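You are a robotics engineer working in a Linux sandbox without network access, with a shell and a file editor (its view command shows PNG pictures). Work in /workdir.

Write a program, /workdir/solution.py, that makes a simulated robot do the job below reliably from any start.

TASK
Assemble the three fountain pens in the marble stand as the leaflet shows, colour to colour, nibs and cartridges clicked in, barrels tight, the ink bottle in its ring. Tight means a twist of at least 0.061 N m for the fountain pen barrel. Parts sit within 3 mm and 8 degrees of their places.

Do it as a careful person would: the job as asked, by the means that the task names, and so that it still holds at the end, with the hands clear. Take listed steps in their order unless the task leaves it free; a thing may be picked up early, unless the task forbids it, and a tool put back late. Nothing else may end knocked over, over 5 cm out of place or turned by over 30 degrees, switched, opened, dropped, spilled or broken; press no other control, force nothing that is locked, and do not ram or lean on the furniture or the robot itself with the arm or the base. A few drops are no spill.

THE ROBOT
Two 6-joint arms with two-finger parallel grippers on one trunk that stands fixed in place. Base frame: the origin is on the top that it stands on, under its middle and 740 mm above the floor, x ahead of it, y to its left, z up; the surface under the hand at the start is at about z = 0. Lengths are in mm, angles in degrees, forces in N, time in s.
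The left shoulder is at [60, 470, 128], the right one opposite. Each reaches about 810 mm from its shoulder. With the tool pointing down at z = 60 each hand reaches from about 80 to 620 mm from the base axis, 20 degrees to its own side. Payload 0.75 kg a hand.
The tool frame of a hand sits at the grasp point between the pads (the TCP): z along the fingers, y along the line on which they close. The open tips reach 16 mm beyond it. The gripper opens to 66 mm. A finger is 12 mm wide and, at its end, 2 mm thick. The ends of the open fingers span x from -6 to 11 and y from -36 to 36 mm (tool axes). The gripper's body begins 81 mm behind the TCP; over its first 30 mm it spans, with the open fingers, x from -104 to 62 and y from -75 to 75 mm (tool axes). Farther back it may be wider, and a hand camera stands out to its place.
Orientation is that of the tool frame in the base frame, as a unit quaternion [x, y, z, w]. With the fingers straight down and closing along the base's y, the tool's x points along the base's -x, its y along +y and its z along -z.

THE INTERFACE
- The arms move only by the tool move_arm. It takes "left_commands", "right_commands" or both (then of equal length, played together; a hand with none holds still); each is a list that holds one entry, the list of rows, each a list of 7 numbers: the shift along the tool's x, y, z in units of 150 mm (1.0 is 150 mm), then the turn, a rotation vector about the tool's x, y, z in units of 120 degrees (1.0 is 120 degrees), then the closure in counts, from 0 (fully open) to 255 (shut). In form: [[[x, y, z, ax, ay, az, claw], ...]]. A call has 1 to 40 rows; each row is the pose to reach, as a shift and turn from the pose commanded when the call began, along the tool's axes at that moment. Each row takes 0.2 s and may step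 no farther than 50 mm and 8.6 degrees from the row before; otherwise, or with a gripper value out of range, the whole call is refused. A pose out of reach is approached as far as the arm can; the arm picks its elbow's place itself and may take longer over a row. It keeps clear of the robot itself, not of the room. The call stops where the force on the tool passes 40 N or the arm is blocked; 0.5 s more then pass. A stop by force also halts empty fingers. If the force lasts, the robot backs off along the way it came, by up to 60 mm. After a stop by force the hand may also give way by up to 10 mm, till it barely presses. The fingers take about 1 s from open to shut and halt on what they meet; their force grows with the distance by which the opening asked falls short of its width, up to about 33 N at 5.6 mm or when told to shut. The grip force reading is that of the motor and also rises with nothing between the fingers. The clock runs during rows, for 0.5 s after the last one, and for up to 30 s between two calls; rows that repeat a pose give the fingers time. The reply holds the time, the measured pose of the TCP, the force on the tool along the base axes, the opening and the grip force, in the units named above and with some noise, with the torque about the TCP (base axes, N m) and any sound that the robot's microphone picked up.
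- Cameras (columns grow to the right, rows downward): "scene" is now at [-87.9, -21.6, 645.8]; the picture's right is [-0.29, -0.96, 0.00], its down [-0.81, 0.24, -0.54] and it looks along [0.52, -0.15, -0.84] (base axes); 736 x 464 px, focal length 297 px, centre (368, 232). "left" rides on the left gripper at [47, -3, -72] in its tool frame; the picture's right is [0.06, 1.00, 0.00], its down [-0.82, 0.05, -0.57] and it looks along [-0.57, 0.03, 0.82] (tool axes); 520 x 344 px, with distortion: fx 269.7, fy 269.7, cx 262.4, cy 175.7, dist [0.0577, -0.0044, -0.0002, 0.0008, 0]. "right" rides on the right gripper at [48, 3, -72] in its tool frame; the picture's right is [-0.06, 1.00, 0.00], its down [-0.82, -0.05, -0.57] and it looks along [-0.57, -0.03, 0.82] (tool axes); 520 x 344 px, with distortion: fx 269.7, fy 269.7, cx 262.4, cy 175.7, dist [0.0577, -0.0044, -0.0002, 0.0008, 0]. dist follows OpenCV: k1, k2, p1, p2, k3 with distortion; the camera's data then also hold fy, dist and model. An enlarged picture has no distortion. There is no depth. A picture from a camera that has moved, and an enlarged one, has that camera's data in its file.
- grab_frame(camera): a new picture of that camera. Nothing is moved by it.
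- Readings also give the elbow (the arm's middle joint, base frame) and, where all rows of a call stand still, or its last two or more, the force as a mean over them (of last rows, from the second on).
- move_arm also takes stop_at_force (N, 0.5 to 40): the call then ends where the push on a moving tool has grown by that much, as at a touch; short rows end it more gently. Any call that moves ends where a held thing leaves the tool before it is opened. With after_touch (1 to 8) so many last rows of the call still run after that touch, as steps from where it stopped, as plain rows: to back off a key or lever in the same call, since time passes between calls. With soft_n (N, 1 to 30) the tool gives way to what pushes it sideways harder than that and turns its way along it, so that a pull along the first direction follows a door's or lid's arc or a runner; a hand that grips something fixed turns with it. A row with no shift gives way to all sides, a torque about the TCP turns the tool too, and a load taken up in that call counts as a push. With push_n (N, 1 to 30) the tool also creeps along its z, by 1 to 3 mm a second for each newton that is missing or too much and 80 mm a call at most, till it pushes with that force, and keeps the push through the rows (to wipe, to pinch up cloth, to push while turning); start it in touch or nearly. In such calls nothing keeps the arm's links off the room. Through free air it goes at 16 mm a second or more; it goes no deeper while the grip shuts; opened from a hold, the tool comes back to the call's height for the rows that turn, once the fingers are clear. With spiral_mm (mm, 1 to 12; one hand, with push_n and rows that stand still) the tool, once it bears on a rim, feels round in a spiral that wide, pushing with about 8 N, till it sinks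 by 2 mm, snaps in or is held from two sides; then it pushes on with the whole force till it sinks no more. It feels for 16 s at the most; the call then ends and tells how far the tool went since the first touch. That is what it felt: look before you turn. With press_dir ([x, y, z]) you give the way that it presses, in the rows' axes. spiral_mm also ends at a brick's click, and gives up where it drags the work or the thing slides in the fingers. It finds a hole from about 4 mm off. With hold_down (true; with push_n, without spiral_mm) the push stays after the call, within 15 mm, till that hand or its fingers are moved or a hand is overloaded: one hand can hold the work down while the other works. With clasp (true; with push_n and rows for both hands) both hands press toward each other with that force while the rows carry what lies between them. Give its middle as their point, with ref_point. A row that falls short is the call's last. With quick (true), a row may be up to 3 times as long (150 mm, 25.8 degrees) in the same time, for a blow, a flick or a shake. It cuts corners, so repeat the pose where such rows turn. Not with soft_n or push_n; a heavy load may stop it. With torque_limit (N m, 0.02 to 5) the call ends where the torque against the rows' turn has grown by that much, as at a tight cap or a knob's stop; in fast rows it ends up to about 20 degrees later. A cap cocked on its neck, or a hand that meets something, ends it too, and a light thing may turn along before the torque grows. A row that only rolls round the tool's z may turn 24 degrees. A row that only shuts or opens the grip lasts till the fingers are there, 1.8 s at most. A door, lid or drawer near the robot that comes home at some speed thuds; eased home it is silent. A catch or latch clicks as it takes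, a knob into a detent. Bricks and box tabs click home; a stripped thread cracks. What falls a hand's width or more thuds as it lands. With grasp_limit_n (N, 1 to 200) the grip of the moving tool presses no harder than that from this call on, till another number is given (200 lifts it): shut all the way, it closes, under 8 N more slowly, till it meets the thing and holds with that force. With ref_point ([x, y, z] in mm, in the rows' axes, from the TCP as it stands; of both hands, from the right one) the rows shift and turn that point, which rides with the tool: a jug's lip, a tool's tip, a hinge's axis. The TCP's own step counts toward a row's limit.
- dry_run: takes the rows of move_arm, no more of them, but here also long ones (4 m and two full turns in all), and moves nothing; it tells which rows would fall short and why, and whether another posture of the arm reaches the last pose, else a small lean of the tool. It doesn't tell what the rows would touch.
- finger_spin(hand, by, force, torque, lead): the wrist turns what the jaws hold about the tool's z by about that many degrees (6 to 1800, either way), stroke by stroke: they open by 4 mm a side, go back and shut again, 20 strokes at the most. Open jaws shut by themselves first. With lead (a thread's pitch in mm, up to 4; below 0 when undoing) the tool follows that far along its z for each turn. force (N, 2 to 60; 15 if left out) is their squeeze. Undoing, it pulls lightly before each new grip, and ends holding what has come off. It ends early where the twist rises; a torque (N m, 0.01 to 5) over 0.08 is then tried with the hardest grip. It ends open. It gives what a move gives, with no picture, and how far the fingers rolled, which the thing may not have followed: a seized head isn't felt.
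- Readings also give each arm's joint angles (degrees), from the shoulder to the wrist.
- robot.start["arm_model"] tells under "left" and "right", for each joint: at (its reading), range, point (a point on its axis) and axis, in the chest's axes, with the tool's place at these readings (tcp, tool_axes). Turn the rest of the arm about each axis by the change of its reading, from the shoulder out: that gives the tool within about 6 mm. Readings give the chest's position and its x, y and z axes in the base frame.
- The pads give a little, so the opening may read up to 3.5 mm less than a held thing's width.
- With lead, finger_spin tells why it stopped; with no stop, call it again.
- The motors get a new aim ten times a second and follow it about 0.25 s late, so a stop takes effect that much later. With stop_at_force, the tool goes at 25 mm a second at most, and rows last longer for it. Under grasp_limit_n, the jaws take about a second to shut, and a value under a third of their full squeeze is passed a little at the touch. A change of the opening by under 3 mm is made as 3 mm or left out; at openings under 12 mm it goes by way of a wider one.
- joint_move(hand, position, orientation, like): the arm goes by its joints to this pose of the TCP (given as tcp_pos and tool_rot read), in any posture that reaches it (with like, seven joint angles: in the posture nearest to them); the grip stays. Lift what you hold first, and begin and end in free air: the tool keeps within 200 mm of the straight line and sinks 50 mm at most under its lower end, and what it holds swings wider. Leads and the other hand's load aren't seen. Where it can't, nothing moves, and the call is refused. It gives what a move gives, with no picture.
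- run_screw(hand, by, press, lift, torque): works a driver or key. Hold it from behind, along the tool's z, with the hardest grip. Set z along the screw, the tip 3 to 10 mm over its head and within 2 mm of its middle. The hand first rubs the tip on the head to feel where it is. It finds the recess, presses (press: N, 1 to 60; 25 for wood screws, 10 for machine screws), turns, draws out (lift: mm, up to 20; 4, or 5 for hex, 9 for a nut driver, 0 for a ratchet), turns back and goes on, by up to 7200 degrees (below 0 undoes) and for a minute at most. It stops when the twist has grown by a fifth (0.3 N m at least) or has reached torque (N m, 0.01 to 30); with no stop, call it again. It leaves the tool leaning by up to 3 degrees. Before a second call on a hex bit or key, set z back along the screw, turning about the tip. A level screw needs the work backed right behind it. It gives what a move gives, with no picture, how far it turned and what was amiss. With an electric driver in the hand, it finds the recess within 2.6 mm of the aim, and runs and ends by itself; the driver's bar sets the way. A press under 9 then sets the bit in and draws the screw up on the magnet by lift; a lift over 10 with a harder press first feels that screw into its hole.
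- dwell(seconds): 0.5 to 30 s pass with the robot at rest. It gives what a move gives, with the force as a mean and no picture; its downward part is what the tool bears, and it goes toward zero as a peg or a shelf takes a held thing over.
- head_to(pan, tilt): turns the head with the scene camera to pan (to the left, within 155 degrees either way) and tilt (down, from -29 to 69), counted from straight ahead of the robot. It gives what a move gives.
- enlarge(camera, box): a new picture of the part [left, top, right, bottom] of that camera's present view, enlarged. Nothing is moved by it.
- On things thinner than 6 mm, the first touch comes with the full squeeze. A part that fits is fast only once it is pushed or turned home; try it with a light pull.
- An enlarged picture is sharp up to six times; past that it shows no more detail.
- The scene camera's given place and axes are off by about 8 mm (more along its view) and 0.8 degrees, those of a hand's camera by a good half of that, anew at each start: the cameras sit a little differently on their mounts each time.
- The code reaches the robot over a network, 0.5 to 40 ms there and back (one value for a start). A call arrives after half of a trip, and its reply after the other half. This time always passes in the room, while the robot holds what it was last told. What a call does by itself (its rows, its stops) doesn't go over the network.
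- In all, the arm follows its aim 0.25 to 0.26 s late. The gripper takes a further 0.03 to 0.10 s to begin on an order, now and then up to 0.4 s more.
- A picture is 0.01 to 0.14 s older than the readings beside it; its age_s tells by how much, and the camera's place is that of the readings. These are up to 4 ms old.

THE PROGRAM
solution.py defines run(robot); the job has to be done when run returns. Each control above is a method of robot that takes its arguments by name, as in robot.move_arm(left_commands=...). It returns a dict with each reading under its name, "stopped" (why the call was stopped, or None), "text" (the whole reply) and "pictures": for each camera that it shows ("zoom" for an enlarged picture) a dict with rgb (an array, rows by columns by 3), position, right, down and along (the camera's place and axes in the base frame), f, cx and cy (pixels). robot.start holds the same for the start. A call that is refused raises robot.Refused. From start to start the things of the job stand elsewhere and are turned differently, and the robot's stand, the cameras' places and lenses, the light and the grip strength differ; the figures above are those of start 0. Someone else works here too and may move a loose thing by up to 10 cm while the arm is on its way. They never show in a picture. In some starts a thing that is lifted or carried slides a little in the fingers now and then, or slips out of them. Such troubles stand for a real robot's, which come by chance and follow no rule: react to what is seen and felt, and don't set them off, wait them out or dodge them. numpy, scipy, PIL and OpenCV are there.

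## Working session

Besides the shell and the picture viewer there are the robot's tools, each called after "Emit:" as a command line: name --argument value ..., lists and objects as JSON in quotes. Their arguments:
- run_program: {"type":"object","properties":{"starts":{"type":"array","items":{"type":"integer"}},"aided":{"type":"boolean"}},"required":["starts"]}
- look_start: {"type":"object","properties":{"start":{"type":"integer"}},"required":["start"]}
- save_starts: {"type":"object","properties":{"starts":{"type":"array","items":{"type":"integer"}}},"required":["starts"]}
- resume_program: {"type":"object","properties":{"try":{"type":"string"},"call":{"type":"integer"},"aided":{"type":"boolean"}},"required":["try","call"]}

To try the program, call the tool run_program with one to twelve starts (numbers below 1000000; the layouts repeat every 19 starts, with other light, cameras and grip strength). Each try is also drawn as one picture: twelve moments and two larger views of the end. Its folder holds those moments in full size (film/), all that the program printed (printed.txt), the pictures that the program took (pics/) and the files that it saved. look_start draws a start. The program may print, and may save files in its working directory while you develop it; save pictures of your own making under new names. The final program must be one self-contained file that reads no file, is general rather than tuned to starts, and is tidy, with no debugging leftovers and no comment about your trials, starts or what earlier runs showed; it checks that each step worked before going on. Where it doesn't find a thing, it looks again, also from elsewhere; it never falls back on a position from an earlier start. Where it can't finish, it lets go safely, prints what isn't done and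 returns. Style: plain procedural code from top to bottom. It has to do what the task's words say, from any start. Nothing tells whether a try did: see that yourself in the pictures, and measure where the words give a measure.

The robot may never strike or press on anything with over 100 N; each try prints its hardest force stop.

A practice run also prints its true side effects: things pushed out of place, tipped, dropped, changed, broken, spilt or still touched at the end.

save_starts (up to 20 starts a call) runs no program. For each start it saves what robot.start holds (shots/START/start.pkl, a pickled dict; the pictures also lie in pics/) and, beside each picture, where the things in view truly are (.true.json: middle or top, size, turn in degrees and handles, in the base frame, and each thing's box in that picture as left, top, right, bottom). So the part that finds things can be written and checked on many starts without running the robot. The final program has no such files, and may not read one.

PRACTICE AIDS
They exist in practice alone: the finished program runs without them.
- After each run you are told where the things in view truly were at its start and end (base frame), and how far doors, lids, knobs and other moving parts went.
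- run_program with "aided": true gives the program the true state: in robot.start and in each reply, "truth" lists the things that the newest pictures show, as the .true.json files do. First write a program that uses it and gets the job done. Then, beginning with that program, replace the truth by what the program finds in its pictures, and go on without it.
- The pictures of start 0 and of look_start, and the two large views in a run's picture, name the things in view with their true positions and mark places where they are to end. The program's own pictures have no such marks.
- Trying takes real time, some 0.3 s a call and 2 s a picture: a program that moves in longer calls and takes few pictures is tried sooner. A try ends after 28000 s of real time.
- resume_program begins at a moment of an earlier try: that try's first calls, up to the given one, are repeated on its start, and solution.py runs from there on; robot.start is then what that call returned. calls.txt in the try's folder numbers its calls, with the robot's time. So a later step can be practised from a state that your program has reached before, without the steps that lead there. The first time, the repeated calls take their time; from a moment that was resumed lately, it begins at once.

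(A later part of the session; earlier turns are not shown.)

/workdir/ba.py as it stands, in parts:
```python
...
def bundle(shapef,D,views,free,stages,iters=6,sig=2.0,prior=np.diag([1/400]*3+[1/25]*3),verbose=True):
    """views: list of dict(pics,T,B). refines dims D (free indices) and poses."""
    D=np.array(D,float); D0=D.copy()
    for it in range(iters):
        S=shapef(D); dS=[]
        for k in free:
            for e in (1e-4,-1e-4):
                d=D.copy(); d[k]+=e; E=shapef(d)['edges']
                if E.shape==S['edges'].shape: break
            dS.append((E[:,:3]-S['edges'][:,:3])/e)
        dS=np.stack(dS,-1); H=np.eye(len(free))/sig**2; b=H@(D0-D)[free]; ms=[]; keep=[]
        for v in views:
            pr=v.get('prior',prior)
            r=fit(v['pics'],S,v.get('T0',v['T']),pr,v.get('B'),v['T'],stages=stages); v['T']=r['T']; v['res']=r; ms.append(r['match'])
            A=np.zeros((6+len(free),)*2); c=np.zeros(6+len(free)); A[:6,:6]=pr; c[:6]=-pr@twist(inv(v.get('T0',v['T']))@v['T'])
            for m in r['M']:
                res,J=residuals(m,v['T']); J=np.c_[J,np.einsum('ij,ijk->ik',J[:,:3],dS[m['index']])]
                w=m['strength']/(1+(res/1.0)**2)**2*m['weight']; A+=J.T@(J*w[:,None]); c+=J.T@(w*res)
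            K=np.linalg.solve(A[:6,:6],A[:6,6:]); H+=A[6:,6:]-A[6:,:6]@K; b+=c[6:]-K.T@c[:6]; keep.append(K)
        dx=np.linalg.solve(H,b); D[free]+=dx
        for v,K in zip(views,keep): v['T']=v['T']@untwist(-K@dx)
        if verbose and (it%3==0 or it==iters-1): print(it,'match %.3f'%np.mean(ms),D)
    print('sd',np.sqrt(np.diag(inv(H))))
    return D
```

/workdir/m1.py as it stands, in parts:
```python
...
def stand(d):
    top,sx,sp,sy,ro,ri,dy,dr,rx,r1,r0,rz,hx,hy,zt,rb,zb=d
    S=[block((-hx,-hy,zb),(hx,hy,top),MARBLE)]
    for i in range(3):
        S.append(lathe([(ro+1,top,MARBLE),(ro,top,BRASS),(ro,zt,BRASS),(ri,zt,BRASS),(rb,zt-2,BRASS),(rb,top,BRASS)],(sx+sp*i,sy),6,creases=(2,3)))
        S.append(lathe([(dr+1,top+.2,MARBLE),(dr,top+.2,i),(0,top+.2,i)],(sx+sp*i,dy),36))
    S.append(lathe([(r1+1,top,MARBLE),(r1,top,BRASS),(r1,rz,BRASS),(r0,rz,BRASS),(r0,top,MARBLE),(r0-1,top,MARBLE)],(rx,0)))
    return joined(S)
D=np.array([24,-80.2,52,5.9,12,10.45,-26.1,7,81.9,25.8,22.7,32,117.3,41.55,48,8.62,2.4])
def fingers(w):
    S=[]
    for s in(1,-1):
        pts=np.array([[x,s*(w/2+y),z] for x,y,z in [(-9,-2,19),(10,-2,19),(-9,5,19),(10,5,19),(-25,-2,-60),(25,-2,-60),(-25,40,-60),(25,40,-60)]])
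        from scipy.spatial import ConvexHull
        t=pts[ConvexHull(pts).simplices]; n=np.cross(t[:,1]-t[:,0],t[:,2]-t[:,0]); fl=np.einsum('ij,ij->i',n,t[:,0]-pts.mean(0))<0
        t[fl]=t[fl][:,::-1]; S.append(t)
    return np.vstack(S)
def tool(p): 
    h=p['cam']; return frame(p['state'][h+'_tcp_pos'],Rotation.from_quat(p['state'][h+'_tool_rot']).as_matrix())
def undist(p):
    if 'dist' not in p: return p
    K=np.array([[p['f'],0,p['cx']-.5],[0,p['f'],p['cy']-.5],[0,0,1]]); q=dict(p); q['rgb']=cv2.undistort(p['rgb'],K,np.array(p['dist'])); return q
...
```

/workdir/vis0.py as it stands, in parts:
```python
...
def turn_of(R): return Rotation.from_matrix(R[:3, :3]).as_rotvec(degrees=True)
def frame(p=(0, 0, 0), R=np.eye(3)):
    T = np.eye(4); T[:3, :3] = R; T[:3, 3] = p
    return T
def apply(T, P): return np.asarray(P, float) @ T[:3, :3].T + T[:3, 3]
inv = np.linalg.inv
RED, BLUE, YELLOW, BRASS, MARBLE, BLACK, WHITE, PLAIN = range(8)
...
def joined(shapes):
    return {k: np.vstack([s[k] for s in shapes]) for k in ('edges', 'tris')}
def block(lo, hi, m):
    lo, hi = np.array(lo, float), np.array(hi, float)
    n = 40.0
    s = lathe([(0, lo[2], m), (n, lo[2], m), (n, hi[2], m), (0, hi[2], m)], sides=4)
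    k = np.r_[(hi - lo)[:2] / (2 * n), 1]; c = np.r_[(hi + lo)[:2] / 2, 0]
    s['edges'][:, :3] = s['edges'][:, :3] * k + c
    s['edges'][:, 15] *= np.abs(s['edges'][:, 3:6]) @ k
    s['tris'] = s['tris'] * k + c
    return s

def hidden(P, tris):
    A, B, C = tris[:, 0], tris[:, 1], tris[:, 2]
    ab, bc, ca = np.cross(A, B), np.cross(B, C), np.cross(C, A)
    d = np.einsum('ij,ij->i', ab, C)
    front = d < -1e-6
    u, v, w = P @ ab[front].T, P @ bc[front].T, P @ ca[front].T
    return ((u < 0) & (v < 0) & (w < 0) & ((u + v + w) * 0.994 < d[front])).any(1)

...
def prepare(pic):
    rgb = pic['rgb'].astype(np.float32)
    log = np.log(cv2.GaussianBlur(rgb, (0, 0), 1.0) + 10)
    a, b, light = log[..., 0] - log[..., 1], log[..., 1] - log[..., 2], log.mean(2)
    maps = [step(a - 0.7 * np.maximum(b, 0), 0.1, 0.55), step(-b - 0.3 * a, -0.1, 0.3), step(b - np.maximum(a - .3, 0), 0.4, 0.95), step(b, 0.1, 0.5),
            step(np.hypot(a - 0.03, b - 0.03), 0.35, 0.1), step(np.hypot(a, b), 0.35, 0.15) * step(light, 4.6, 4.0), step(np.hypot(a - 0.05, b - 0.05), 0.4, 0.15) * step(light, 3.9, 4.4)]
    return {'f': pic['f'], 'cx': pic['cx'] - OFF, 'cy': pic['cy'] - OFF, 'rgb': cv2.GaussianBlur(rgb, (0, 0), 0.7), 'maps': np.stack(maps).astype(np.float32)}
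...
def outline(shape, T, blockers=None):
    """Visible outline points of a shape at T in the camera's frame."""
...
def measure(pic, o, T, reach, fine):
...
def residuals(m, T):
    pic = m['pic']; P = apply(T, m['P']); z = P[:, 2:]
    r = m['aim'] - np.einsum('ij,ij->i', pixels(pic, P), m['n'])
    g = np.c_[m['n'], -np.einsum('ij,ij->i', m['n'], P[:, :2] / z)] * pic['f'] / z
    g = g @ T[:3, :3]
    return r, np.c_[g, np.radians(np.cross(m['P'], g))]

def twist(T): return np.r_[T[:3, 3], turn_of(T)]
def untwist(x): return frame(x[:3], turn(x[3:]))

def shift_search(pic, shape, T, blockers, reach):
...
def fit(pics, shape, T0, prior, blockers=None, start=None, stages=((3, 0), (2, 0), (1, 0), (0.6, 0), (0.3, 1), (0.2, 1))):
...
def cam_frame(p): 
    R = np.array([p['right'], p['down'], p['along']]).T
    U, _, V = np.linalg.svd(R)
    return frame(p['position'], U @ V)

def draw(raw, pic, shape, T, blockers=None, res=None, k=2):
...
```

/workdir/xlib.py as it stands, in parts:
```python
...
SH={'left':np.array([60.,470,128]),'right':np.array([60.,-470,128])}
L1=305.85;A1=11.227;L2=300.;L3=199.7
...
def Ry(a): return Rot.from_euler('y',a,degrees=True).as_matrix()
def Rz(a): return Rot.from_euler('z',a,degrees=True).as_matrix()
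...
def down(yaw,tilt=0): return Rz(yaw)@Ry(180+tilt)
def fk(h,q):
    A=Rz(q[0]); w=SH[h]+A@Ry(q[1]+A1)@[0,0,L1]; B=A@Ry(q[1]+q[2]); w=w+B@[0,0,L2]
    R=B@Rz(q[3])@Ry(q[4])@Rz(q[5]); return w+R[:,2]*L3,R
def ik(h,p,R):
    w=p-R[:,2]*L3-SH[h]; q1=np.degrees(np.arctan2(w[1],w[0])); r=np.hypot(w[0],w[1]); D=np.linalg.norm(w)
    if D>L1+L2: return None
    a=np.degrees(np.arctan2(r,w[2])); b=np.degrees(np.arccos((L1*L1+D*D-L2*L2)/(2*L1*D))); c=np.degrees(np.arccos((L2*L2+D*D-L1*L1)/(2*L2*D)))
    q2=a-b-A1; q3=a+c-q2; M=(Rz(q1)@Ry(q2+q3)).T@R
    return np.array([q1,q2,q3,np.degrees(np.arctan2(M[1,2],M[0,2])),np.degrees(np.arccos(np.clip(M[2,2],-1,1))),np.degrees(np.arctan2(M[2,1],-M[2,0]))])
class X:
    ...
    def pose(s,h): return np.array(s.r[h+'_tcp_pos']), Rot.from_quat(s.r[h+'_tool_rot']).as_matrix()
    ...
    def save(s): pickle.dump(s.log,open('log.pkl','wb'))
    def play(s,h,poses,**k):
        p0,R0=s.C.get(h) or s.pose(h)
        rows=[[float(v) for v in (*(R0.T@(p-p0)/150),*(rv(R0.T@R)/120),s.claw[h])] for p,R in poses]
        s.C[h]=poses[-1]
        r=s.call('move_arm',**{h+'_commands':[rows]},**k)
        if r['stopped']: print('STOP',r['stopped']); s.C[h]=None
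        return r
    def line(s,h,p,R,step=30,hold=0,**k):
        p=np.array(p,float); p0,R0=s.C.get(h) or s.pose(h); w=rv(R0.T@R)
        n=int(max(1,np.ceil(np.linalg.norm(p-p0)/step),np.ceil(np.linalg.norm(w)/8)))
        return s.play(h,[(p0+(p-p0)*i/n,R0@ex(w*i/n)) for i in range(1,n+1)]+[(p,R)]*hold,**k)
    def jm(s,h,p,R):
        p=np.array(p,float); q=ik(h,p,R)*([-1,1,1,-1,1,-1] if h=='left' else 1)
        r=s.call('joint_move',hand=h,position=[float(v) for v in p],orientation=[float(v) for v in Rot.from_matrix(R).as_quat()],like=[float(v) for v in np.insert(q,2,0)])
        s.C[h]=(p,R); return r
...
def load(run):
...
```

View /workdir/tmp/a.png

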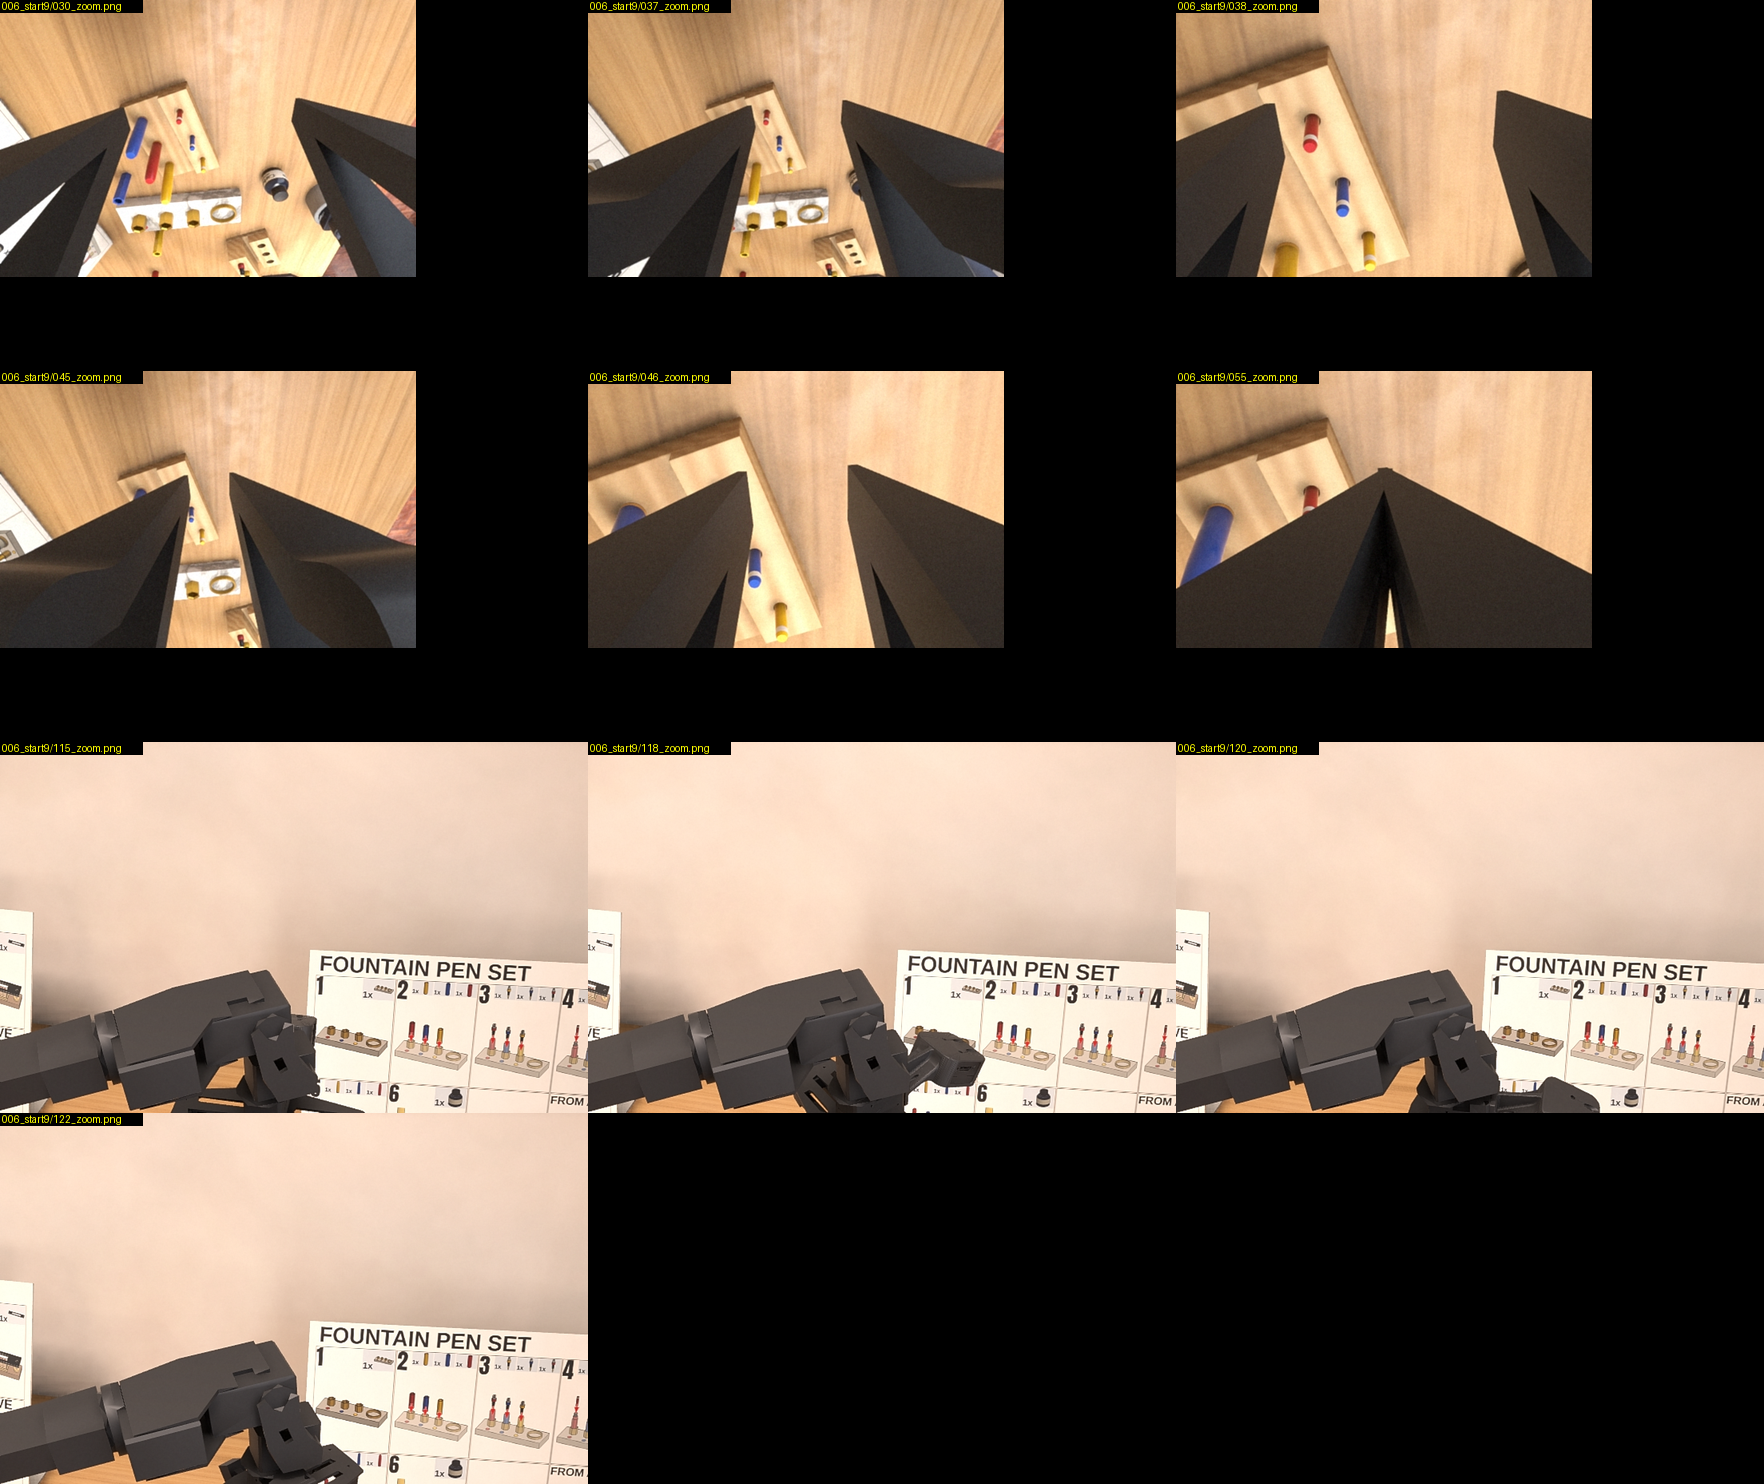

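```bash
cd /workdir; sed -i 's/^D=np.array.*/D=np.array([24.05,-80.2,52,5.87,12.02,10.44,-26.17,6.95,81.9,25.82,22.71,32.07,117.2,41.55,48,8.62,2.7])/' m1.py
cat > m4.py <<'EOF'
from m1 import *
import xlib,pickle
from xlib import Ry,SH,L1,A1,L2,L3
from scipy.optimize import least_squares
S=stand(D)
def torques(h,q):
    A=Rz(q[0]); o=SH[h]; e=o+A@Ry(q[1]+A1)@[0,0,L1]; B=A@Ry(q[1]+q[2]); w=e+B@[0,0,L2]; E=B@Rz(q[3]); R=E@Ry(q[4])@Rz(q[5])
    m=[(0.8,o+0.7*(e-o)),(0.75,e+0.6*(w-e)),(0.8,w+R@[-10,0,85])]
    t=lambda a,p,ms: sum(k*np.cross(c-p,[0,0,-9.81e-3])@a for k,c in ms)
    return np.array([0,t(A[:,1],o,m),t(A[:,1],e,m[1:]),t(B[:,2],w,m[2:]),t(E[:,1],w,m[2:]),0])
def obs(run,W):
    L,P=load(run); O={'left':[],'right':[]}
    for i,p in enumerate(P):
        if p['tag'] not in('stand','sock','full'): continue
        p=undist(p); pic=prepare(p); C=cam_frame(p); T0=inv(C)@W; B=apply(inv(C)@tool(p),fingers(66))
        T1=shift_search(pic,S,T0,B,40)
        r=fit([pic],S,T0,np.diag([1/400]*3+[1/25]*3),B,T1,stages=((8,0),(5,0),(3,0),(2,0),(1,0),(.5,1),(.3,1)))
        if r['match']>0.7: O[p['cam']].append((p,r['T']))
        else: print('bad',i,r['match'])
    return O
CAL={}
for run,c,yaw in (('runs/005_start0',(226,-106),169),('runs/006_start1',(294,-30),-89),('runs/006_start9',(308,-1),-179)):
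  OO=obs(run,frame((*c,0),Rz(yaw)))
  for h,O in OO.items():
    if len(O)<5: continue
    M=[inv(tool(p))@cam_frame(p) for p,_ in O]; M0=M[0]@untwist(np.mean([twist(inv(M[0])@m) for m in M],0))
    Q=[xlib.ik(h,t[:3,3],t[:3,:3]) for t in [cam_frame(p)@inv(M0) for p,_ in O]]; TQ=[torques(h,q) for q in Q]
    def res(x):
        W=frame((c[0]+x[12],c[1]+x[13],0),Rz(yaw+x[14])); r=[]
        for (p,T),q,tq in zip(O,Q,TQ):
            C=W@inv(T); A=frame(*xlib.fk(h,q+x[:6]+np.r_[0,x[15:19],0]*tq))@untwist(x[6:12])@M0
            r.append(np.r_[(C@inv(M0))[:3,3]-(A@inv(M0))[:3,3],turn_of(C@inv(A))*3]/0.2)
        return np.r_[np.ravel(r),x[:6]/3,x[6:9]/4,x[9:12]/.5,x[12:15]/.3,x[15:19]/[.5,.5,2,2]]
    s=least_squares(res,np.zeros(19)); x=s.x; r=s.fun[:6*len(O)].reshape(-1,6)/[1,1,1,3,3,3]*.2; sd=np.sqrt(np.diag(inv(s.jac.T@s.jac)))
    print(run,h,len(O),'off',x[:6],'mount',x[6:12],'W',x[12:15],'c',x[15:],'res',r.std(0)); print('    sd',sd, 'tq',np.mean(TQ,0),'M0',M0[:3,3])
    CAL[run,h]=dict(x=x,M0=M0,M=untwist(x[6:12])@M0)
pickle.dump(CAL,open('tmp/cal.pkl','wb'))
EOF
python3 m4.py
```

```text
runs/005_start0 right 24 off [ 0.72  0.12 -1.05 -2.45  0.19 -1.61] mount [-2.58 -2.52  4.95  0.02  0.28 -0.04] W [-0.98 -2.32  0.52] c [ 0.02  0.35 -0.23 -0.81] res [0.19 0.31 0.25 0.18 0.12 0.05]
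    sd [0.04 0.08 0.27 0.01 0.04 0.5  0.05 0.05 0.2  0.01 0.02 0.49 0.28 0.23 0.06 0.01 0.08 0.11 0.12] tq [ 0.    5.94  3.52  0.   -0.01  0.  ] M0 [ 47.56   2.82 -71.06]
runs/006_start1 left 9 off [ 1.1  -0.06  2.12 -2.7  -0.28  0.98] mount [-3.21  1.94  8.43 -0.2   0.68  0.03] W [ 0.58 -1.25  0.03] c [-0.04 -0.36 -0.61 -0.85] res [0.6  0.47 0.59 0.19 0.2  0.1 ]
    sd [0.03 0.12 0.58 0.03 0.05 0.5  0.09 0.1  0.29 0.03 0.03 0.49 0.28 0.23 0.08 0.01 0.15 0.15 0.22] tq [ 0.    8.17  3.67 -0.    0.06  0.  ] M0 [ 47.43  -2.6  -72.12]
runs/006_start1 right 13 off [-0.66 -0.11  0.53  2.71 -0.47 -2.2 ] mount [ 1.09 -0.66  0.36 -0.33  0.01 -0.06] W [1.43 2.67 0.09] c [-0.01 -0.22 -0.19 -0.27] res [0.57 0.18 0.23 0.12 0.23 0.05]
    sd [0.04 0.09 0.51 0.02 0.04 0.5  0.07 0.07 0.2  0.02 0.02 0.49 0.28 0.22 0.06 0.01 0.14 0.11 0.16] tq [0.   7.47 3.61 0.04 0.02 0.  ] M0 [ 47.53   2.73 -71.23]
bad 23 0.6132658868273788
runs/006_start9 left 8 off [-0.16 -0.49  5.82 -0.46 -1.94 -0.64] mount [-2.85  0.39 -5.64 -0.55 -0.46 -0.02] W [ 0.41 -0.79  0.06] c [ 0.02 -1.28  0.67 -0.49] res [0.49 0.76 0.38 0.2  0.12 0.08]
    sd [0.04 0.12 0.92 0.03 0.05 0.5  0.11 0.11 0.3  0.03 0.04 0.49 0.29 0.25 0.09 0.01 0.25 0.23 0.25] tq [ 0.    7.68  3.68 -0.02  0.07  0.  ] M0 [ 47.29  -2.57 -72.26]
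runs/006_start9 right 10 off [-1.87  0.12 -0.67  3.13  2.82 -2.33] mount [-1.66 -0.52  9.92 -0.12  0.05 -0.06] W [-0.39 -0.62 -0.49] c [ 0.01 -0.02  0.68  0.57] res [2.21 1.49 0.28 0.18 0.13 0.61]
    sd [0.03 0.12 0.33 0.02 0.05 0.5  0.1  0.1  0.29 0.03 0.03 0.49 0.28 0.24 0.08 0.01 0.08 0.19 0.23] tq [0.   7.57 3.65 0.06 0.05 0.  ] M0 [ 47.5    2.85 -71.06]
```

```bash
cd /workdir; python3 - <<'EOF'
s=open('vis0.py').read()
a=s.index('def block('); b=s.index('def hidden(')
s=s[:a]+'''def loft(low, high, m):
    """A solid between two quadrangles, both counterclockwise seen from +z."""
    V = np.array([*low, *high], float)
    faces = [(3, 2, 1, 0), (4, 5, 6, 7)] + [(i, (i + 1) % 4, (i + 1) % 4 + 4, i + 4) for i in range(4)]
    normal = {}
    for f in faces:
        n = np.cross(V[f[2]] - V[f[0]], V[f[3]] - V[f[1]])
        for i in range(4): normal[f[i - 1], f[i]] = n / np.linalg.norm(n)
    rows = []
    for (i, j), n in normal.items():
        if i < j:
            length = np.linalg.norm(V[j] - V[i]); k = max(1, int(round(length)))
            rows += [[*(V[i] + (V[j] - V[i]) * s), *(V[j] - V[i]) / length, *n, *normal[j, i], m, m, 0, length / k] for s in (np.arange(k) + 0.5) / k]
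    return {'edges': np.array(rows), 'tris': V[[t for a, b, c, d in faces for t in ((a, b, c), (a, c, d))]]}
def block(lo, hi, m):
    corners = [(lo[0], lo[1]), (hi[0], lo[1]), (hi[0], hi[1]), (lo[0], hi[1])]
    return loft([(*c, lo[2]) for c in corners], [(*c, hi[2]) for c in corners], m)

'''+s[b:]
open('vis0.py','w').write(s)
s=open('ba.py').read()
s=s.replace("""        S=shapef(D); dS=[]
        for k in free:
            for e in (1e-4,-1e-4):
                d=D.copy(); d[k]+=e; E=shapef(d)['edges']
                if E.shape==S['edges'].shape: break
            dS.append((E[:,:3]-S['edges'][:,:3])/e)
        dS=np.stack(dS,-1); H=""","""        def deriv(*a):
            S=shapef(D,*a); dS=[]
            for k in free:
                for e in (1e-4,-1e-4):
                    d=D.copy(); d[k]+=e; E=shapef(d,*a)['edges']
                    if E.shape==S['edges'].shape: break
                dS.append((E[:,:3]-S['edges'][:,:3])/e)
            return S,np.stack(dS,-1)
        S,dS=deriv(); H=""")
open('ba.py','w').write(s)
EOF
cat > m5.py <<'EOF'
from m1 import *
import pickle
from scipy.optimize import least_squares
def fing(d,w):
    xa,xc,za,ta,tb,xd,td,xe,te=d
    y=w/2; z0=-30
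    f=loft([(xd,y+td,z0),(xe,y+td,z0),(xe,y+te,z0),(xd,y+te,z0)],[(xc,y+tb,za),(xa,y+tb,za),(xa,y+ta,za),(xc,y+ta,za)],BLACK)
    g=loft([(xd,-y-te,z0),(xe,-y-te,z0),(xe,-y-td,z0),(xd,-y-td,z0)],[(xc,-y-ta,za),(xa,-y-ta,za),(xa,-y-tb,za),(xc,-y-tb,za)],BLACK)
    s=joined([f,g]); s['edges']=s['edges'][s['edges'][:,2]>z0+5]; return s
if __name__=='__main__':
  CAL=pickle.load(open('tmp/cal.pkl','rb')); d=np.array([6,-6,16,2,0,-18,0,18,22.]); V=[]
  for run in('runs/006_start1','runs/006_start9'):
    L,P=load(run)
    for h in('left','right'):
        pp=[p for p in P if p['cam']==h and p['tag'].startswith('fing') and p['state'][h+'_width']>10]
        V.append(dict(raw=pp,pics=[prepare(p) for p in pp],w=[p['state'][h+'_width'] for p in pp],T=inv(CAL[run,h]['M']),T0=inv(CAL[run,h]['M']),M0=CAL[run,h]['M0']))
  n=len(d)
  for it,(reach,fine) in enumerate([(20,0)]*3+[(10,0)]*3+[(5,0)]*2+[(2,1)]*4):
    H=np.zeros((n+24,)*2); b=np.zeros(n+24); H[:n,:n]=np.eye(n)/100; rs=[]
    for k,v in enumerate(V):
        sl=np.r_[0:n,n+6*k:n+6*k+6]; pr=np.diag([1/.5**2,1/.5**2,1/2**2,1/.2**2,1/.2**2,1/.5**2])*30
        H[n+6*k:n+6*k+6,n+6*k:n+6*k+6]+=pr; b[n+6*k:n+6*k+6]-=pr@twist(inv(v['T0'])@v['T']); v['res']=dict(M=[])
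        for pic,w in zip(v['pics'],v['w']):
            F=fing(d,w); dS=np.stack([(fing(d+1e-5*e,w)['edges'][:,:3]-F['edges'][:,:3])/1e-5 for e in np.eye(n)],-1)
            m=measure(pic,outline(F,v['T']),v['T'],int(reach*(2 if pic['f']>400 and not fine else 1)),fine); r,J=residuals(m,v['T']); J=np.c_[np.einsum('ij,ijk->ik',J[:,:3],dS[m['index']]),J]
            m['good']=m['strength']/(1+(r/max(reach*.5,.7))**2)**2; v['res']['M'].append(m); wt=m['good']*m['weight']; H[np.ix_(sl,sl)]+=J.T@(J*wt[:,None]); b[sl]+=J.T@(wt*r); rs+=list(r[m['strength']>.5])
    x=np.linalg.solve(H,b); d=d+x[:n]+1e-4
    for k,v in enumerate(V): v['T']=v['T']@untwist(x[n+6*k:n+6*k+6])
    if it%4==3: print(d,np.median(np.abs(rs)))
  for v in V: print(twist(inv(v['T'])@v['T0']),twist(inv(v['T'])@inv(v['M0'])))
  ims=[draw(v['raw'][i],v['pics'][i],fing(d,v['w'][i]),v['T'],None,v['res'],1) for v in (V[0],V[3]) for i in(0,3,6)]
  cv2.imwrite('tmp/a.png',np.vstack([np.hstack(ims[:3]),np.hstack(ims[3:])])[:,:,::-1])
EOF
python3 m5.py
```

```text
[  8.42  -0.18  14.6    2.67   0.13 -19.49   5.86  16.72  24.06] 1.155492439866066
[  8.56   0.06  13.99   3.09  -0.01 -17.36   4.99  16.77  23.69] 0.9121762216091156
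[  8.63  -1.14  15.94   2.22  -0.11 -17.48   4.51  17.91  22.38] 0.18057048320770264
[ 0.   -0.13  0.68 -0.05 -0.02  0.09] [-3.21  1.81  9.11 -0.25  0.66  0.12]
[ 0.    0.04 -0.57 -0.01  0.03  0.44] [ 1.1  -0.62 -0.21 -0.33  0.04  0.38]
[ 0.22  0.4   0.71  0.01  0.   -0.18] [-2.63  0.8  -4.94 -0.54 -0.45 -0.2 ]
[-0.22  0.58 -0.82  0.06 -0.01 -0.18] [-1.88  0.06  9.1  -0.06  0.04 -0.24]
```

View /workdir/tmp/a.png

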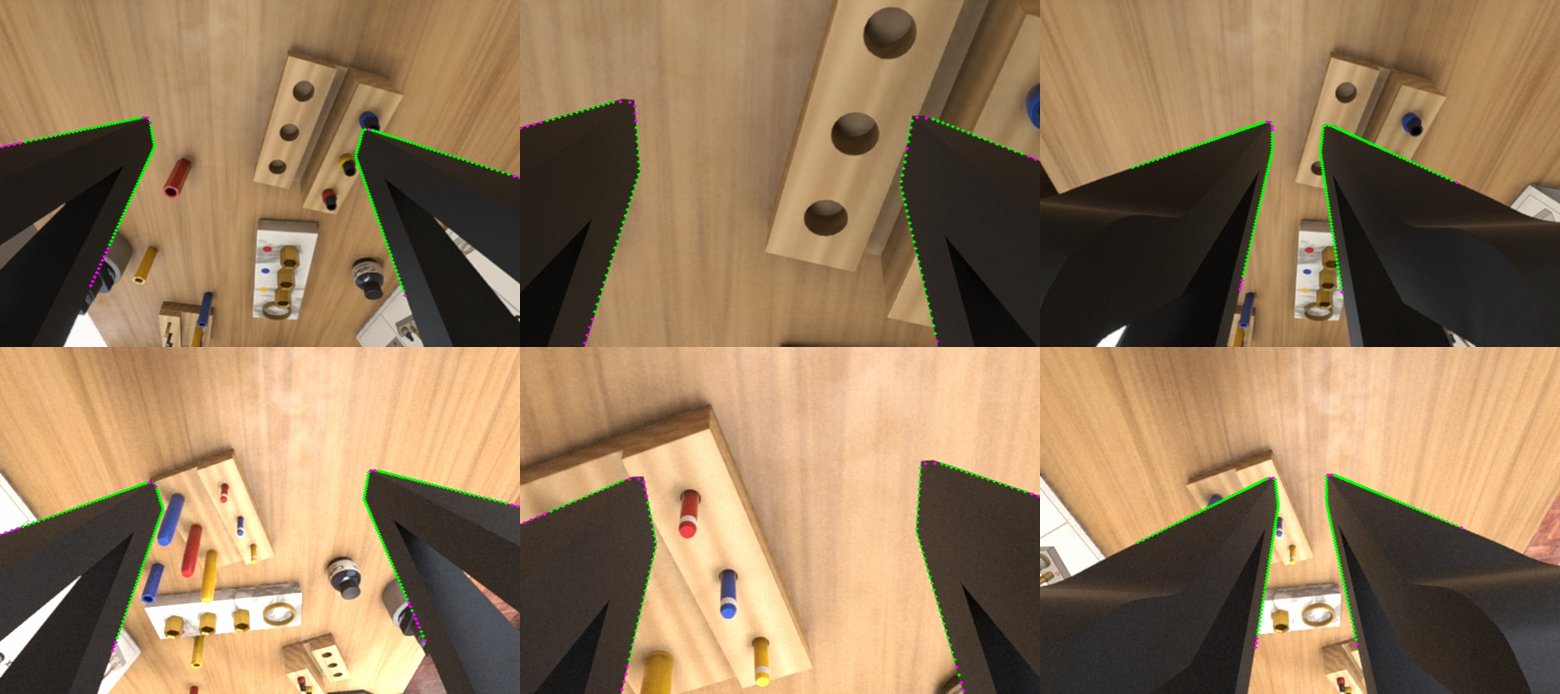

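```bash
cd /workdir
cat > m6.py <<'EOF'
exec(open('m4.py').read().split('CAL={}')[0])
for run,c,yaw,h in (('runs/005_start0',(226,-106),169,'right'),('runs/006_start1',(294,-30),-89,'right'),('runs/006_start1',(294,-30),-89,'left')):
    O=obs(run,frame((*c,0),Rz(yaw)))[h]
    M=[inv(tool(p))@cam_frame(p) for p,_ in O]; M0=M[0]@untwist(np.mean([twist(inv(M[0])@m) for m in M],0))
    Q=np.array([xlib.ik(h,t[:3,3],t[:3,:3]) for t in [cam_frame(p)@inv(M0) for p,_ in O]]); TQ=np.array([torques(h,q) for q in Q]); dQ=np.r_[np.zeros((1,6)),np.diff(Q,axis=0)]
    for name,F in (('none',0*Q),('grav',TQ-TQ.mean(0)),('gain',(Q-Q.mean(0))/50),('back',np.tanh(dQ)),('sin',None)):
        def res(x):
            W=frame((c[0]+x[12],c[1]+x[13],x[21]),Rz(yaw+x[14])); r=[]
            for k,((p,T),q) in enumerate(zip(O,Q)):
                d=x[15:21]*F[k] if F is not None else x[15:21]*np.sin(np.radians(2*q))+x[22:28]*np.cos(np.radians(2*q))
                C=W@inv(T); A=frame(*xlib.fk(h,q+x[:6]+d))@untwist(x[6:12])@M0
                r.append(np.r_[(C@inv(M0))[:3,3]-(A@inv(M0))[:3,3],turn_of(C@inv(A))*3]/0.2)
            return np.r_[np.ravel(r),x[:6]/3,x[6:9]/4,x[9:12]/.5,x[12:14]/5,x[14]/.3,x[15:21]/1,x[21]/3,x[22:]/.5]
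        s=least_squares(res,np.zeros(28)); x=s.x; r=s.fun[:6*len(O)].reshape(-1,6)/[1,1,1,3,3,3]*.2
        print(name,'off',x[:6],'m',x[6:9],'W',x[[12,13,21,14]],'c',x[15:21],'res',r.std(0))
EOF
python3 m6.py
```

```text
none off [ 0.27  0.01  0.3  -2.45  0.29 -1.61] m [-2.66 -2.53  5.32] W [ 1.43 -4.47  0.44  0.08] c [0. 0. 0. 0. 0. 0.] res [0.14 0.22 0.25 0.21 0.13 0.04]
grav off [ 0.26 -0.35  0.72 -2.45  0.23 -1.62] m [-2.54 -2.54  4.16] W [ 0.71 -6.13  2.05  0.08] c [ 0.    0.07  0.26  0.08 -0.95  0.  ] res [0.18 0.22 0.23 0.16 0.12 0.05]
gain off [ 0.27 -0.43  0.79 -2.45  0.24 -1.61] m [-2.59 -2.54  3.91] W [ 0.47 -6.43  2.49  0.08] c [ 0.03  0.26 -0.08  0.01  0.3   0.01] res [0.17 0.21 0.23 0.17 0.12 0.05]
back off [ 0.26 -0.07  0.45 -2.45  0.24 -1.62] m [-2.64 -2.5   4.96] W [ 1.29 -4.92  0.55  0.08] c [-0.    0.03  0.02  0.    0.07  0.01] res [0.15 0.24 0.25 0.19 0.13 0.05]
sin off [ 0.35 -0.44  0.78 -2.56  0.42 -1.62] m [-2.59 -2.53  3.83] W [ 0.5  -6.45  2.62  0.08] c [-0.07  0.15  0.07  0.   -0.24  0.02] res [0.17 0.21 0.24 0.16 0.12 0.04]
none off [-0.75 -0.06 -0.62  2.71 -0.26 -2.24] m [ 1.06 -0.67 -0.18] W [2.39 2.81 1.44 0.03] c [0. 0. 0. 0. 0. 0.] res [0.44 0.22 0.25 0.11 0.24 0.03]
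grav off [-0.79  0.11 -0.79  2.71 -0.28 -2.29] m [ 1.21 -0.69 -1.37] W [3.01 3.29 2.11 0.04] c [ 0.   -0.03 -0.12 -0.85 -0.25  0.  ] res [0.45 0.24 0.23 0.09 0.22 0.04]
gain off [-0.8  -0.1  -0.65  2.73 -0.18 -2.3 ] m [ 0.94 -0.7  -0.24] W [2.66 2.56 2.03 0.04] c [ 0.26 -0.02 -0.02  0.41 -0.07  0.03] res [0.38 0.25 0.24 0.09 0.22 0.04]
back off [-0.77 -0.04 -0.62  2.73 -0.27 -2.26] m [ 1.08 -0.71 -0.48] W [2.52 2.83 1.63 0.04] c [ 0.01 -0.01 -0.01  0.07 -0.    0.02] res [0.43 0.22 0.25 0.11 0.24 0.03]
sin off [-1.13 -0.23 -0.61  2.89 -0.45 -2.34] m [ 0.97 -0.71 -0.3 ] W [3.05 2.84 1.82 0.05] c [ 0.18  0.18 -0.14  0.27  0.11  0.02] res [0.37 0.26 0.23 0.1  0.2  0.06]
none off [ 1.04 -0.4   0.54 -2.73 -0.05  0.93] m [-3.38  2.    8.56] W [-0.01 -1.56  1.52  0.01] c [0. 0. 0. 0. 0. 0.] res [0.5  0.48 0.63 0.18 0.25 0.11]
grav off [ 1.   -0.2   0.41 -2.69 -0.15  0.88] m [-3.16  1.94  6.63] W [ 0.12 -2.21  2.47  0.02] c [-0.   -0.05 -0.25 -1.1  -0.86  0.  ] res [0.5  0.5  0.63 0.18 0.19 0.11]
gain off [ 1.   -0.39  0.52 -2.72 -0.03  0.88] m [-3.55  1.99  8.65] W [-0.19 -1.77  1.56  0.02] c [ 0.36 -0.07  0.03  0.49  0.06 -0.02] res [0.46 0.52 0.68 0.17 0.2  0.08]
back off [ 1.04 -0.41  0.58 -2.73 -0.07  0.94] m [-3.37  2.06  8.29] W [ 0.03 -1.48  1.76  0.01] c [ 0.01 -0.01 -0.03  0.05 -0.   -0.01] res [0.5  0.48 0.61 0.19 0.25 0.11]
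sin off [ 1.92 -1.21  0.15 -3.06 -0.03  0.86] m [-3.58  1.97  9.97] W [ 0.16 -2.26  1.14  0.01] c [ 0.47  1.05 -0.31  0.37 -0.05 -0.07] res [0.42 0.46 0.45 0.16 0.19 0.06]
```

```bash
cd /workdir; cat > exp.py <<'EOF'
def run(robot):
    x=X(robot); h='right'; rng=np.random.default_rng(0)
    P=np.array([280,-30,130.]); R=down(40)
    x.jm(h,P,R); q0=ik(h,P,R)
    print('zero shifts')
    for i in range(8):
        r=x.play(h,[(P,R)]); print(x.pose(h)[0]-P,x.q(h)-q0,r[h+'_force'])
    print('same descent')
    for i in range(8):
        x.line(h,P+[0,0,20],R); r=x.line(h,P,R,step=4 if i<4 else 1); print(x.pose(h)[0]-P,x.q(h)-q0,r[h+'_force'])
    print('dither')
    for i in range(6):
        x.line(h,P+rng.normal(0,8,3),R); x.line(h,P,R)
        A=np.array([.4,1.0,.7,.6,.6,.6]); n=8
        r=x.play(h,[fk(h,q0+A*(1-k/n)*(-1)**k) for k in range(n+1) for _ in range(2)]); print(x.pose(h)[0]-P,x.q(h)-q0,r[h+'_force'])
    for gain in (1.0,0.6):
      print('integrate',gain)
      for i in range(4):
        x.line(h,P+rng.normal(0,8,3)+[0,0,20],R); x.line(h,P,R); o=[]
        for k in range(10):
            e=P-x.pose(h)[0]; o.append('%.1f/%.1f'%(np.hypot(*e[:2]),e[2])); x.play(h,[(x.C[h][0]+gain*e,R)])
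        print(*o)
    print('stepwise descent')
    for i in range(4):
        x.line(h,P+[0,0,40],R); x.line(h,P+[0,0,20],R,step=5); o=[]
        for k in range(14):
            e=P-x.pose(h)[0]; o.append('%.1f,%.1f'%(e[0],e[1])); x.play(h,[(x.C[h][0]+[*(0.6*e[:2]),-1.5],R)])
        print(*o)
    x.save()
EOF
cat xlib.py exp.py > solution.py
```

```text
(no output)
```

Emit:
run_program --starts '[1]'

```text
start 1: the program ran to its end; ended at 190 s after 203 calls; force stops 0; side effects: none; picture: runs/007_start1/film.png
truly, at the start (base frame, mm): marble pen stand middle [294.0, -30.0, 24.0], turned -89.0 degrees; fountain pen cap middle [152.0, 173.0, 29.0], turned -117.0 degrees; fountain pen cap middle [168.0, -119.0, 29.0], turned -53.0 degrees; fountain pen cap middle [83.0, 0.0, 29.0], turned 92.0 degrees; ink bottle middle [430.0, -2.0, 27.0], turned -28.0 degrees; nib section middle [323.0, 185.0, 44.0], turned 80.0 degrees; ink cartridge middle [86.0, -274.0, 37.0], turned 85.0 degrees; fountain pen barrel middle [147.0, -235.0, 57.0], turned 85.0 degrees; nib section middle [339.0, 274.0, 44.0], turned 80.0 degrees; ink cartridge middle [90.0, -229.0, 37.0], turned 85.0 degrees; fountain pen barrel middle [143.0, -280.0, 57.0], turned 85.0 degrees; nib section middle [331.0, 229.0, 44.0], turned 80.0 degrees; fountain pen barrel middle [151.0, -190.0, 57.0], turned 85.0 degrees; letter block middle [313.0, 515.0, 21.0], turned -90.0 degrees; thumb nut middle [405.0, 540.0, 7.0], turned 90.0 degrees; blue type tray middle [280.0, 490.0, 6.0], turned -90.0 degrees
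truly, at the end (base frame, mm): marble pen stand middle [294.0, -30.0, 24.0], turned -89.0 degrees; fountain pen cap middle [152.0, 173.0, 29.0], turned -117.0 degrees; fountain pen cap middle [168.0, -119.0, 29.0], turned -53.0 degrees; fountain pen cap middle [83.0, 0.0, 29.0], turned 92.0 degrees; ink bottle middle [430.0, -2.0, 27.0], turned -28.0 degrees; nib section middle [323.0, 185.0, 44.0], turned 80.0 degrees; ink cartridge middle [86.0, -274.0, 37.0], turned 85.0 degrees; fountain pen barrel middle [147.0, -235.0, 57.0], turned 85.0 degrees; nib section middle [339.0, 274.0, 44.0], turned 80.0 degrees; ink cartridge middle [90.0, -229.0, 37.0], turned 85.0 degrees; fountain pen barrel middle [143.0, -280.0, 57.0], turned 85.0 degrees; nib section middle [331.0, 229.0, 44.0], turned 80.0 degrees; fountain pen barrel middle [151.0, -190.0, 57.0], turned 85.0 degrees; letter block middle [313.0, 515.0, 21.0], turned -90.0 degrees; thumb nut middle [405.0, 540.0, 7.0], turned 90.0 degrees; blue type tray middle [280.0, 490.0, 6.0], turned -90.0 degrees
6 -0.03] [-5.4, -8.6, -0.6]
[-2.1 -3.1 -7.2] [ 0.07  0.37  0.77  0.    0.16 -0.03] [-3.7, -8.3, -1.1]
[-2.  -3.  -7.2] [ 0.07  0.37  0.77  0.    0.06 -0.03] [-4.4, -8.7, -0.7]
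[-1.9 -2.9 -7.2] [ 0.07  0.37  0.77  0.    0.06 -0.03] [-3.9, -9.3, -0.4]
same descent
[-1.1 -1.4 -5.2] [ 0.07  0.37  0.37  0.    0.16 -0.03] [1.1, 2.8, 3.4]
[-1.1 -1.5 -5.2] [ 0.07  0.37  0.37  0.    0.16 -0.03] [2.7, 4.6, 3.6]
[-0.7 -1.1 -3.5] [ 0.07  0.37 -0.03  0.    0.36 -0.03] [0.4, 3.8, 3.6]
[-0.6 -1.4 -3.9] [ 0.07  0.37  0.07  0.    0.36 -0.03] [1.8, 2.6, 4.3]
[-0.8 -1.3 -4.8] [ 0.07  0.47  0.17  0.    0.26 -0.03] [1.5, 4.0, 4.1]
[-0.4 -1.3 -4.9] [ 0.07  0.47  0.17  0.    0.16 -0.13] [2.2, 3.4, 3.6]
[-0.5 -1.1 -4.7] [ 0.07  0.47  0.07  0.    0.26 -0.13] [1.8, 4.6, 3.2]
[-0.4 -1.1 -4.8] [-0.03  0.47  0.07  0.    0.26 -0.13] [-0.8, 0.1, 2.5]
dither
[  0.3  -1.8 -11. ] [-0.13  1.17  0.27  0.1   0.06 -0.23] [0.8, 3.1, 0.0]
[ -0.8  -1.3 -13.5] [ 0.07  1.27  0.47  0.   -0.14  0.07] [2.4, 3.9, -1.6]
[ -1.1  -1.8 -11.4] [-0.03  1.07  0.47  0.1   0.16  0.07] [-0.9, -2.8, -1.7]
[ -1.   -2.1 -12.6] [-0.03  1.27  0.37  0.    0.16 -0.13] [-2.9, -6.7, -3.1]
[ -1.1  -2.8 -14.4] [-0.03  1.27  0.67  0.1  -0.04 -0.23] [-2.3, -5.6, -3.7]
[ -1.   -1.8 -11.2] [-0.03  1.07  0.37  0.2   0.16  0.07] [2.7, 5.4, 1.2]
integrate 1.0
0.6/17.0 1.5/5.0 0.5/-2.2 0.6/-3.1 0.7/-0.4 0.4/1.8 0.7/1.5 1.3/1.3 0.4/-3.2 0.9/-3.6
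1.9/11.6 2.0/5.2 0.4/-1.9 0.4/-2.1 0.4/-2.3 1.1/-2.3 1.0/1.1 0.9/1.2 0.6/2.1 0.6/2.0
2.2/10.4 1.2/3.4 0.9/-1.8 0.9/-2.2 1.5/-1.3 0.6/1.5 0.5/1.6 0.4/1.6 0.7/1.5 1.9/1.4
1.1/2.6 1.0/3.4 1.4/2.0 0.4/-0.8 0.5/-0.8 0.6/-0.8 0.9/-0.5 0.4/1.3 0.4/1.6 0.4/1.6
integrate 0.6
0.9/3.0 0.7/3.4 1.5/3.3 0.9/1.4 0.5/0.8 0.4/0.7 0.5/0.7 0.5/0.7 0.7/0.6 0.6/0.1
1.4/6.1 1.7/6.5 1.0/2.3 1.1/1.5 0.6/-0.9 0.5/-1.0 0.6/-1.0 0.6/-0.9 0.4/-0.9 0.5/-0.9
1.3/1.7 0.6/3.0 0.5/3.1 1.3/3.1 0.9/0.8 0.3/0.1 0.4/0.2 0.6/0.1 0.6/0.1 0.6/0.2
0.6/3.8 1.0/5.1 0.9/2.0 0.7/0.4 0.4/0.1 0.6/0.0 0.3/-0.5 0.4/-0.5 0.4/-0.5 0.4/-0.4
stepwise descent
0.2,0.1 0.0,-0.3 -0.2,-0.2 -0.3,-0.1 0.0,0.0 0.1,0.2 0.4,0.6 0.5,0.9 0.3,0.5 -0.1,-0.1 -0.1,0.0 -0.2,-0.2 -0.1,0.0 -0.3,-0.3
0.0,-0.3 -0.2,0.0 0.0,-0.1 0.0,0.0 0.1,0.1 0.2,0.3 -0.1,-0.4 0.0,0.1 0.1,0.2 -0.2,-0.1 0.1,0.3 0.2,0.5 0.1,0.2 -0.2,-0.4
-0.2,-0.4 0.1,-0.3 0.5,0.6 0.2,0.2 -0.1,0.1 0.3,0.4 0.1,0.0 -0.1,-0.1 0.0,0.0 0.0,-0.1 0.1,0.2 -0.3,-0.4 -0.2,0.1 -0.1,0.2
0.5,0.6 0.7,0.5 0.6,0.2 0.0,-0.3 -0.2,-0.5 0.5,0.1 0.2,-0.3 0.2,-0.3 0.0,-0.3 -0.8,-0.5 -0.4,0.6 -0.5,0.2 -0.1,0.5 -0.2,0.2
```

```bash
cd /workdir; R=$(ls -d runs/* | tail -1); head -12 $R/printed.txt
```

```text
zero shifts
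[-2.5 -3.7 -7.3] [ 0.07  0.37  0.87 -0.1   0.16 -0.03] [-5.7, -10.3, -1.6]
[-2.4 -3.5 -7.2] [ 0.07  0.37  0.87 -0.1   0.16 -0.03] [-5.2, -10.6, -0.9]
[-2.3 -3.4 -7.3] [ 0.07  0.37  0.87 -0.1   0.16 -0.03] [-5.6, -9.0, 0.4]
[-2.2 -3.3 -7.3] [ 0.07  0.37  0.87  0.    0.16 -0.03] [-4.2, -9.0, -1.8]
[-2.1 -3.2 -7.3] [ 0.07  0.37  0.77  0.    0.16 -0.03] [-5.4, -8.6, -0.6]
[-2.1 -3.1 -7.2] [ 0.07  0.37  0.77  0.    0.16 -0.03] [-3.7, -8.3, -1.1]
[-2.  -3.  -7.2] [ 0.07  0.37  0.77  0.    0.06 -0.03] [-4.4, -8.7, -0.7]
[-1.9 -2.9 -7.2] [ 0.07  0.37  0.77  0.    0.06 -0.03] [-3.9, -9.3, -0.4]
same descent
[-1.1 -1.4 -5.2] [ 0.07  0.37  0.37  0.    0.16 -0.03] [1.1, 2.8, 3.4]
[-1.1 -1.5 -5.2] [ 0.07  0.37  0.37  0.    0.16 -0.03] [2.7, 4.6, 3.6]
```

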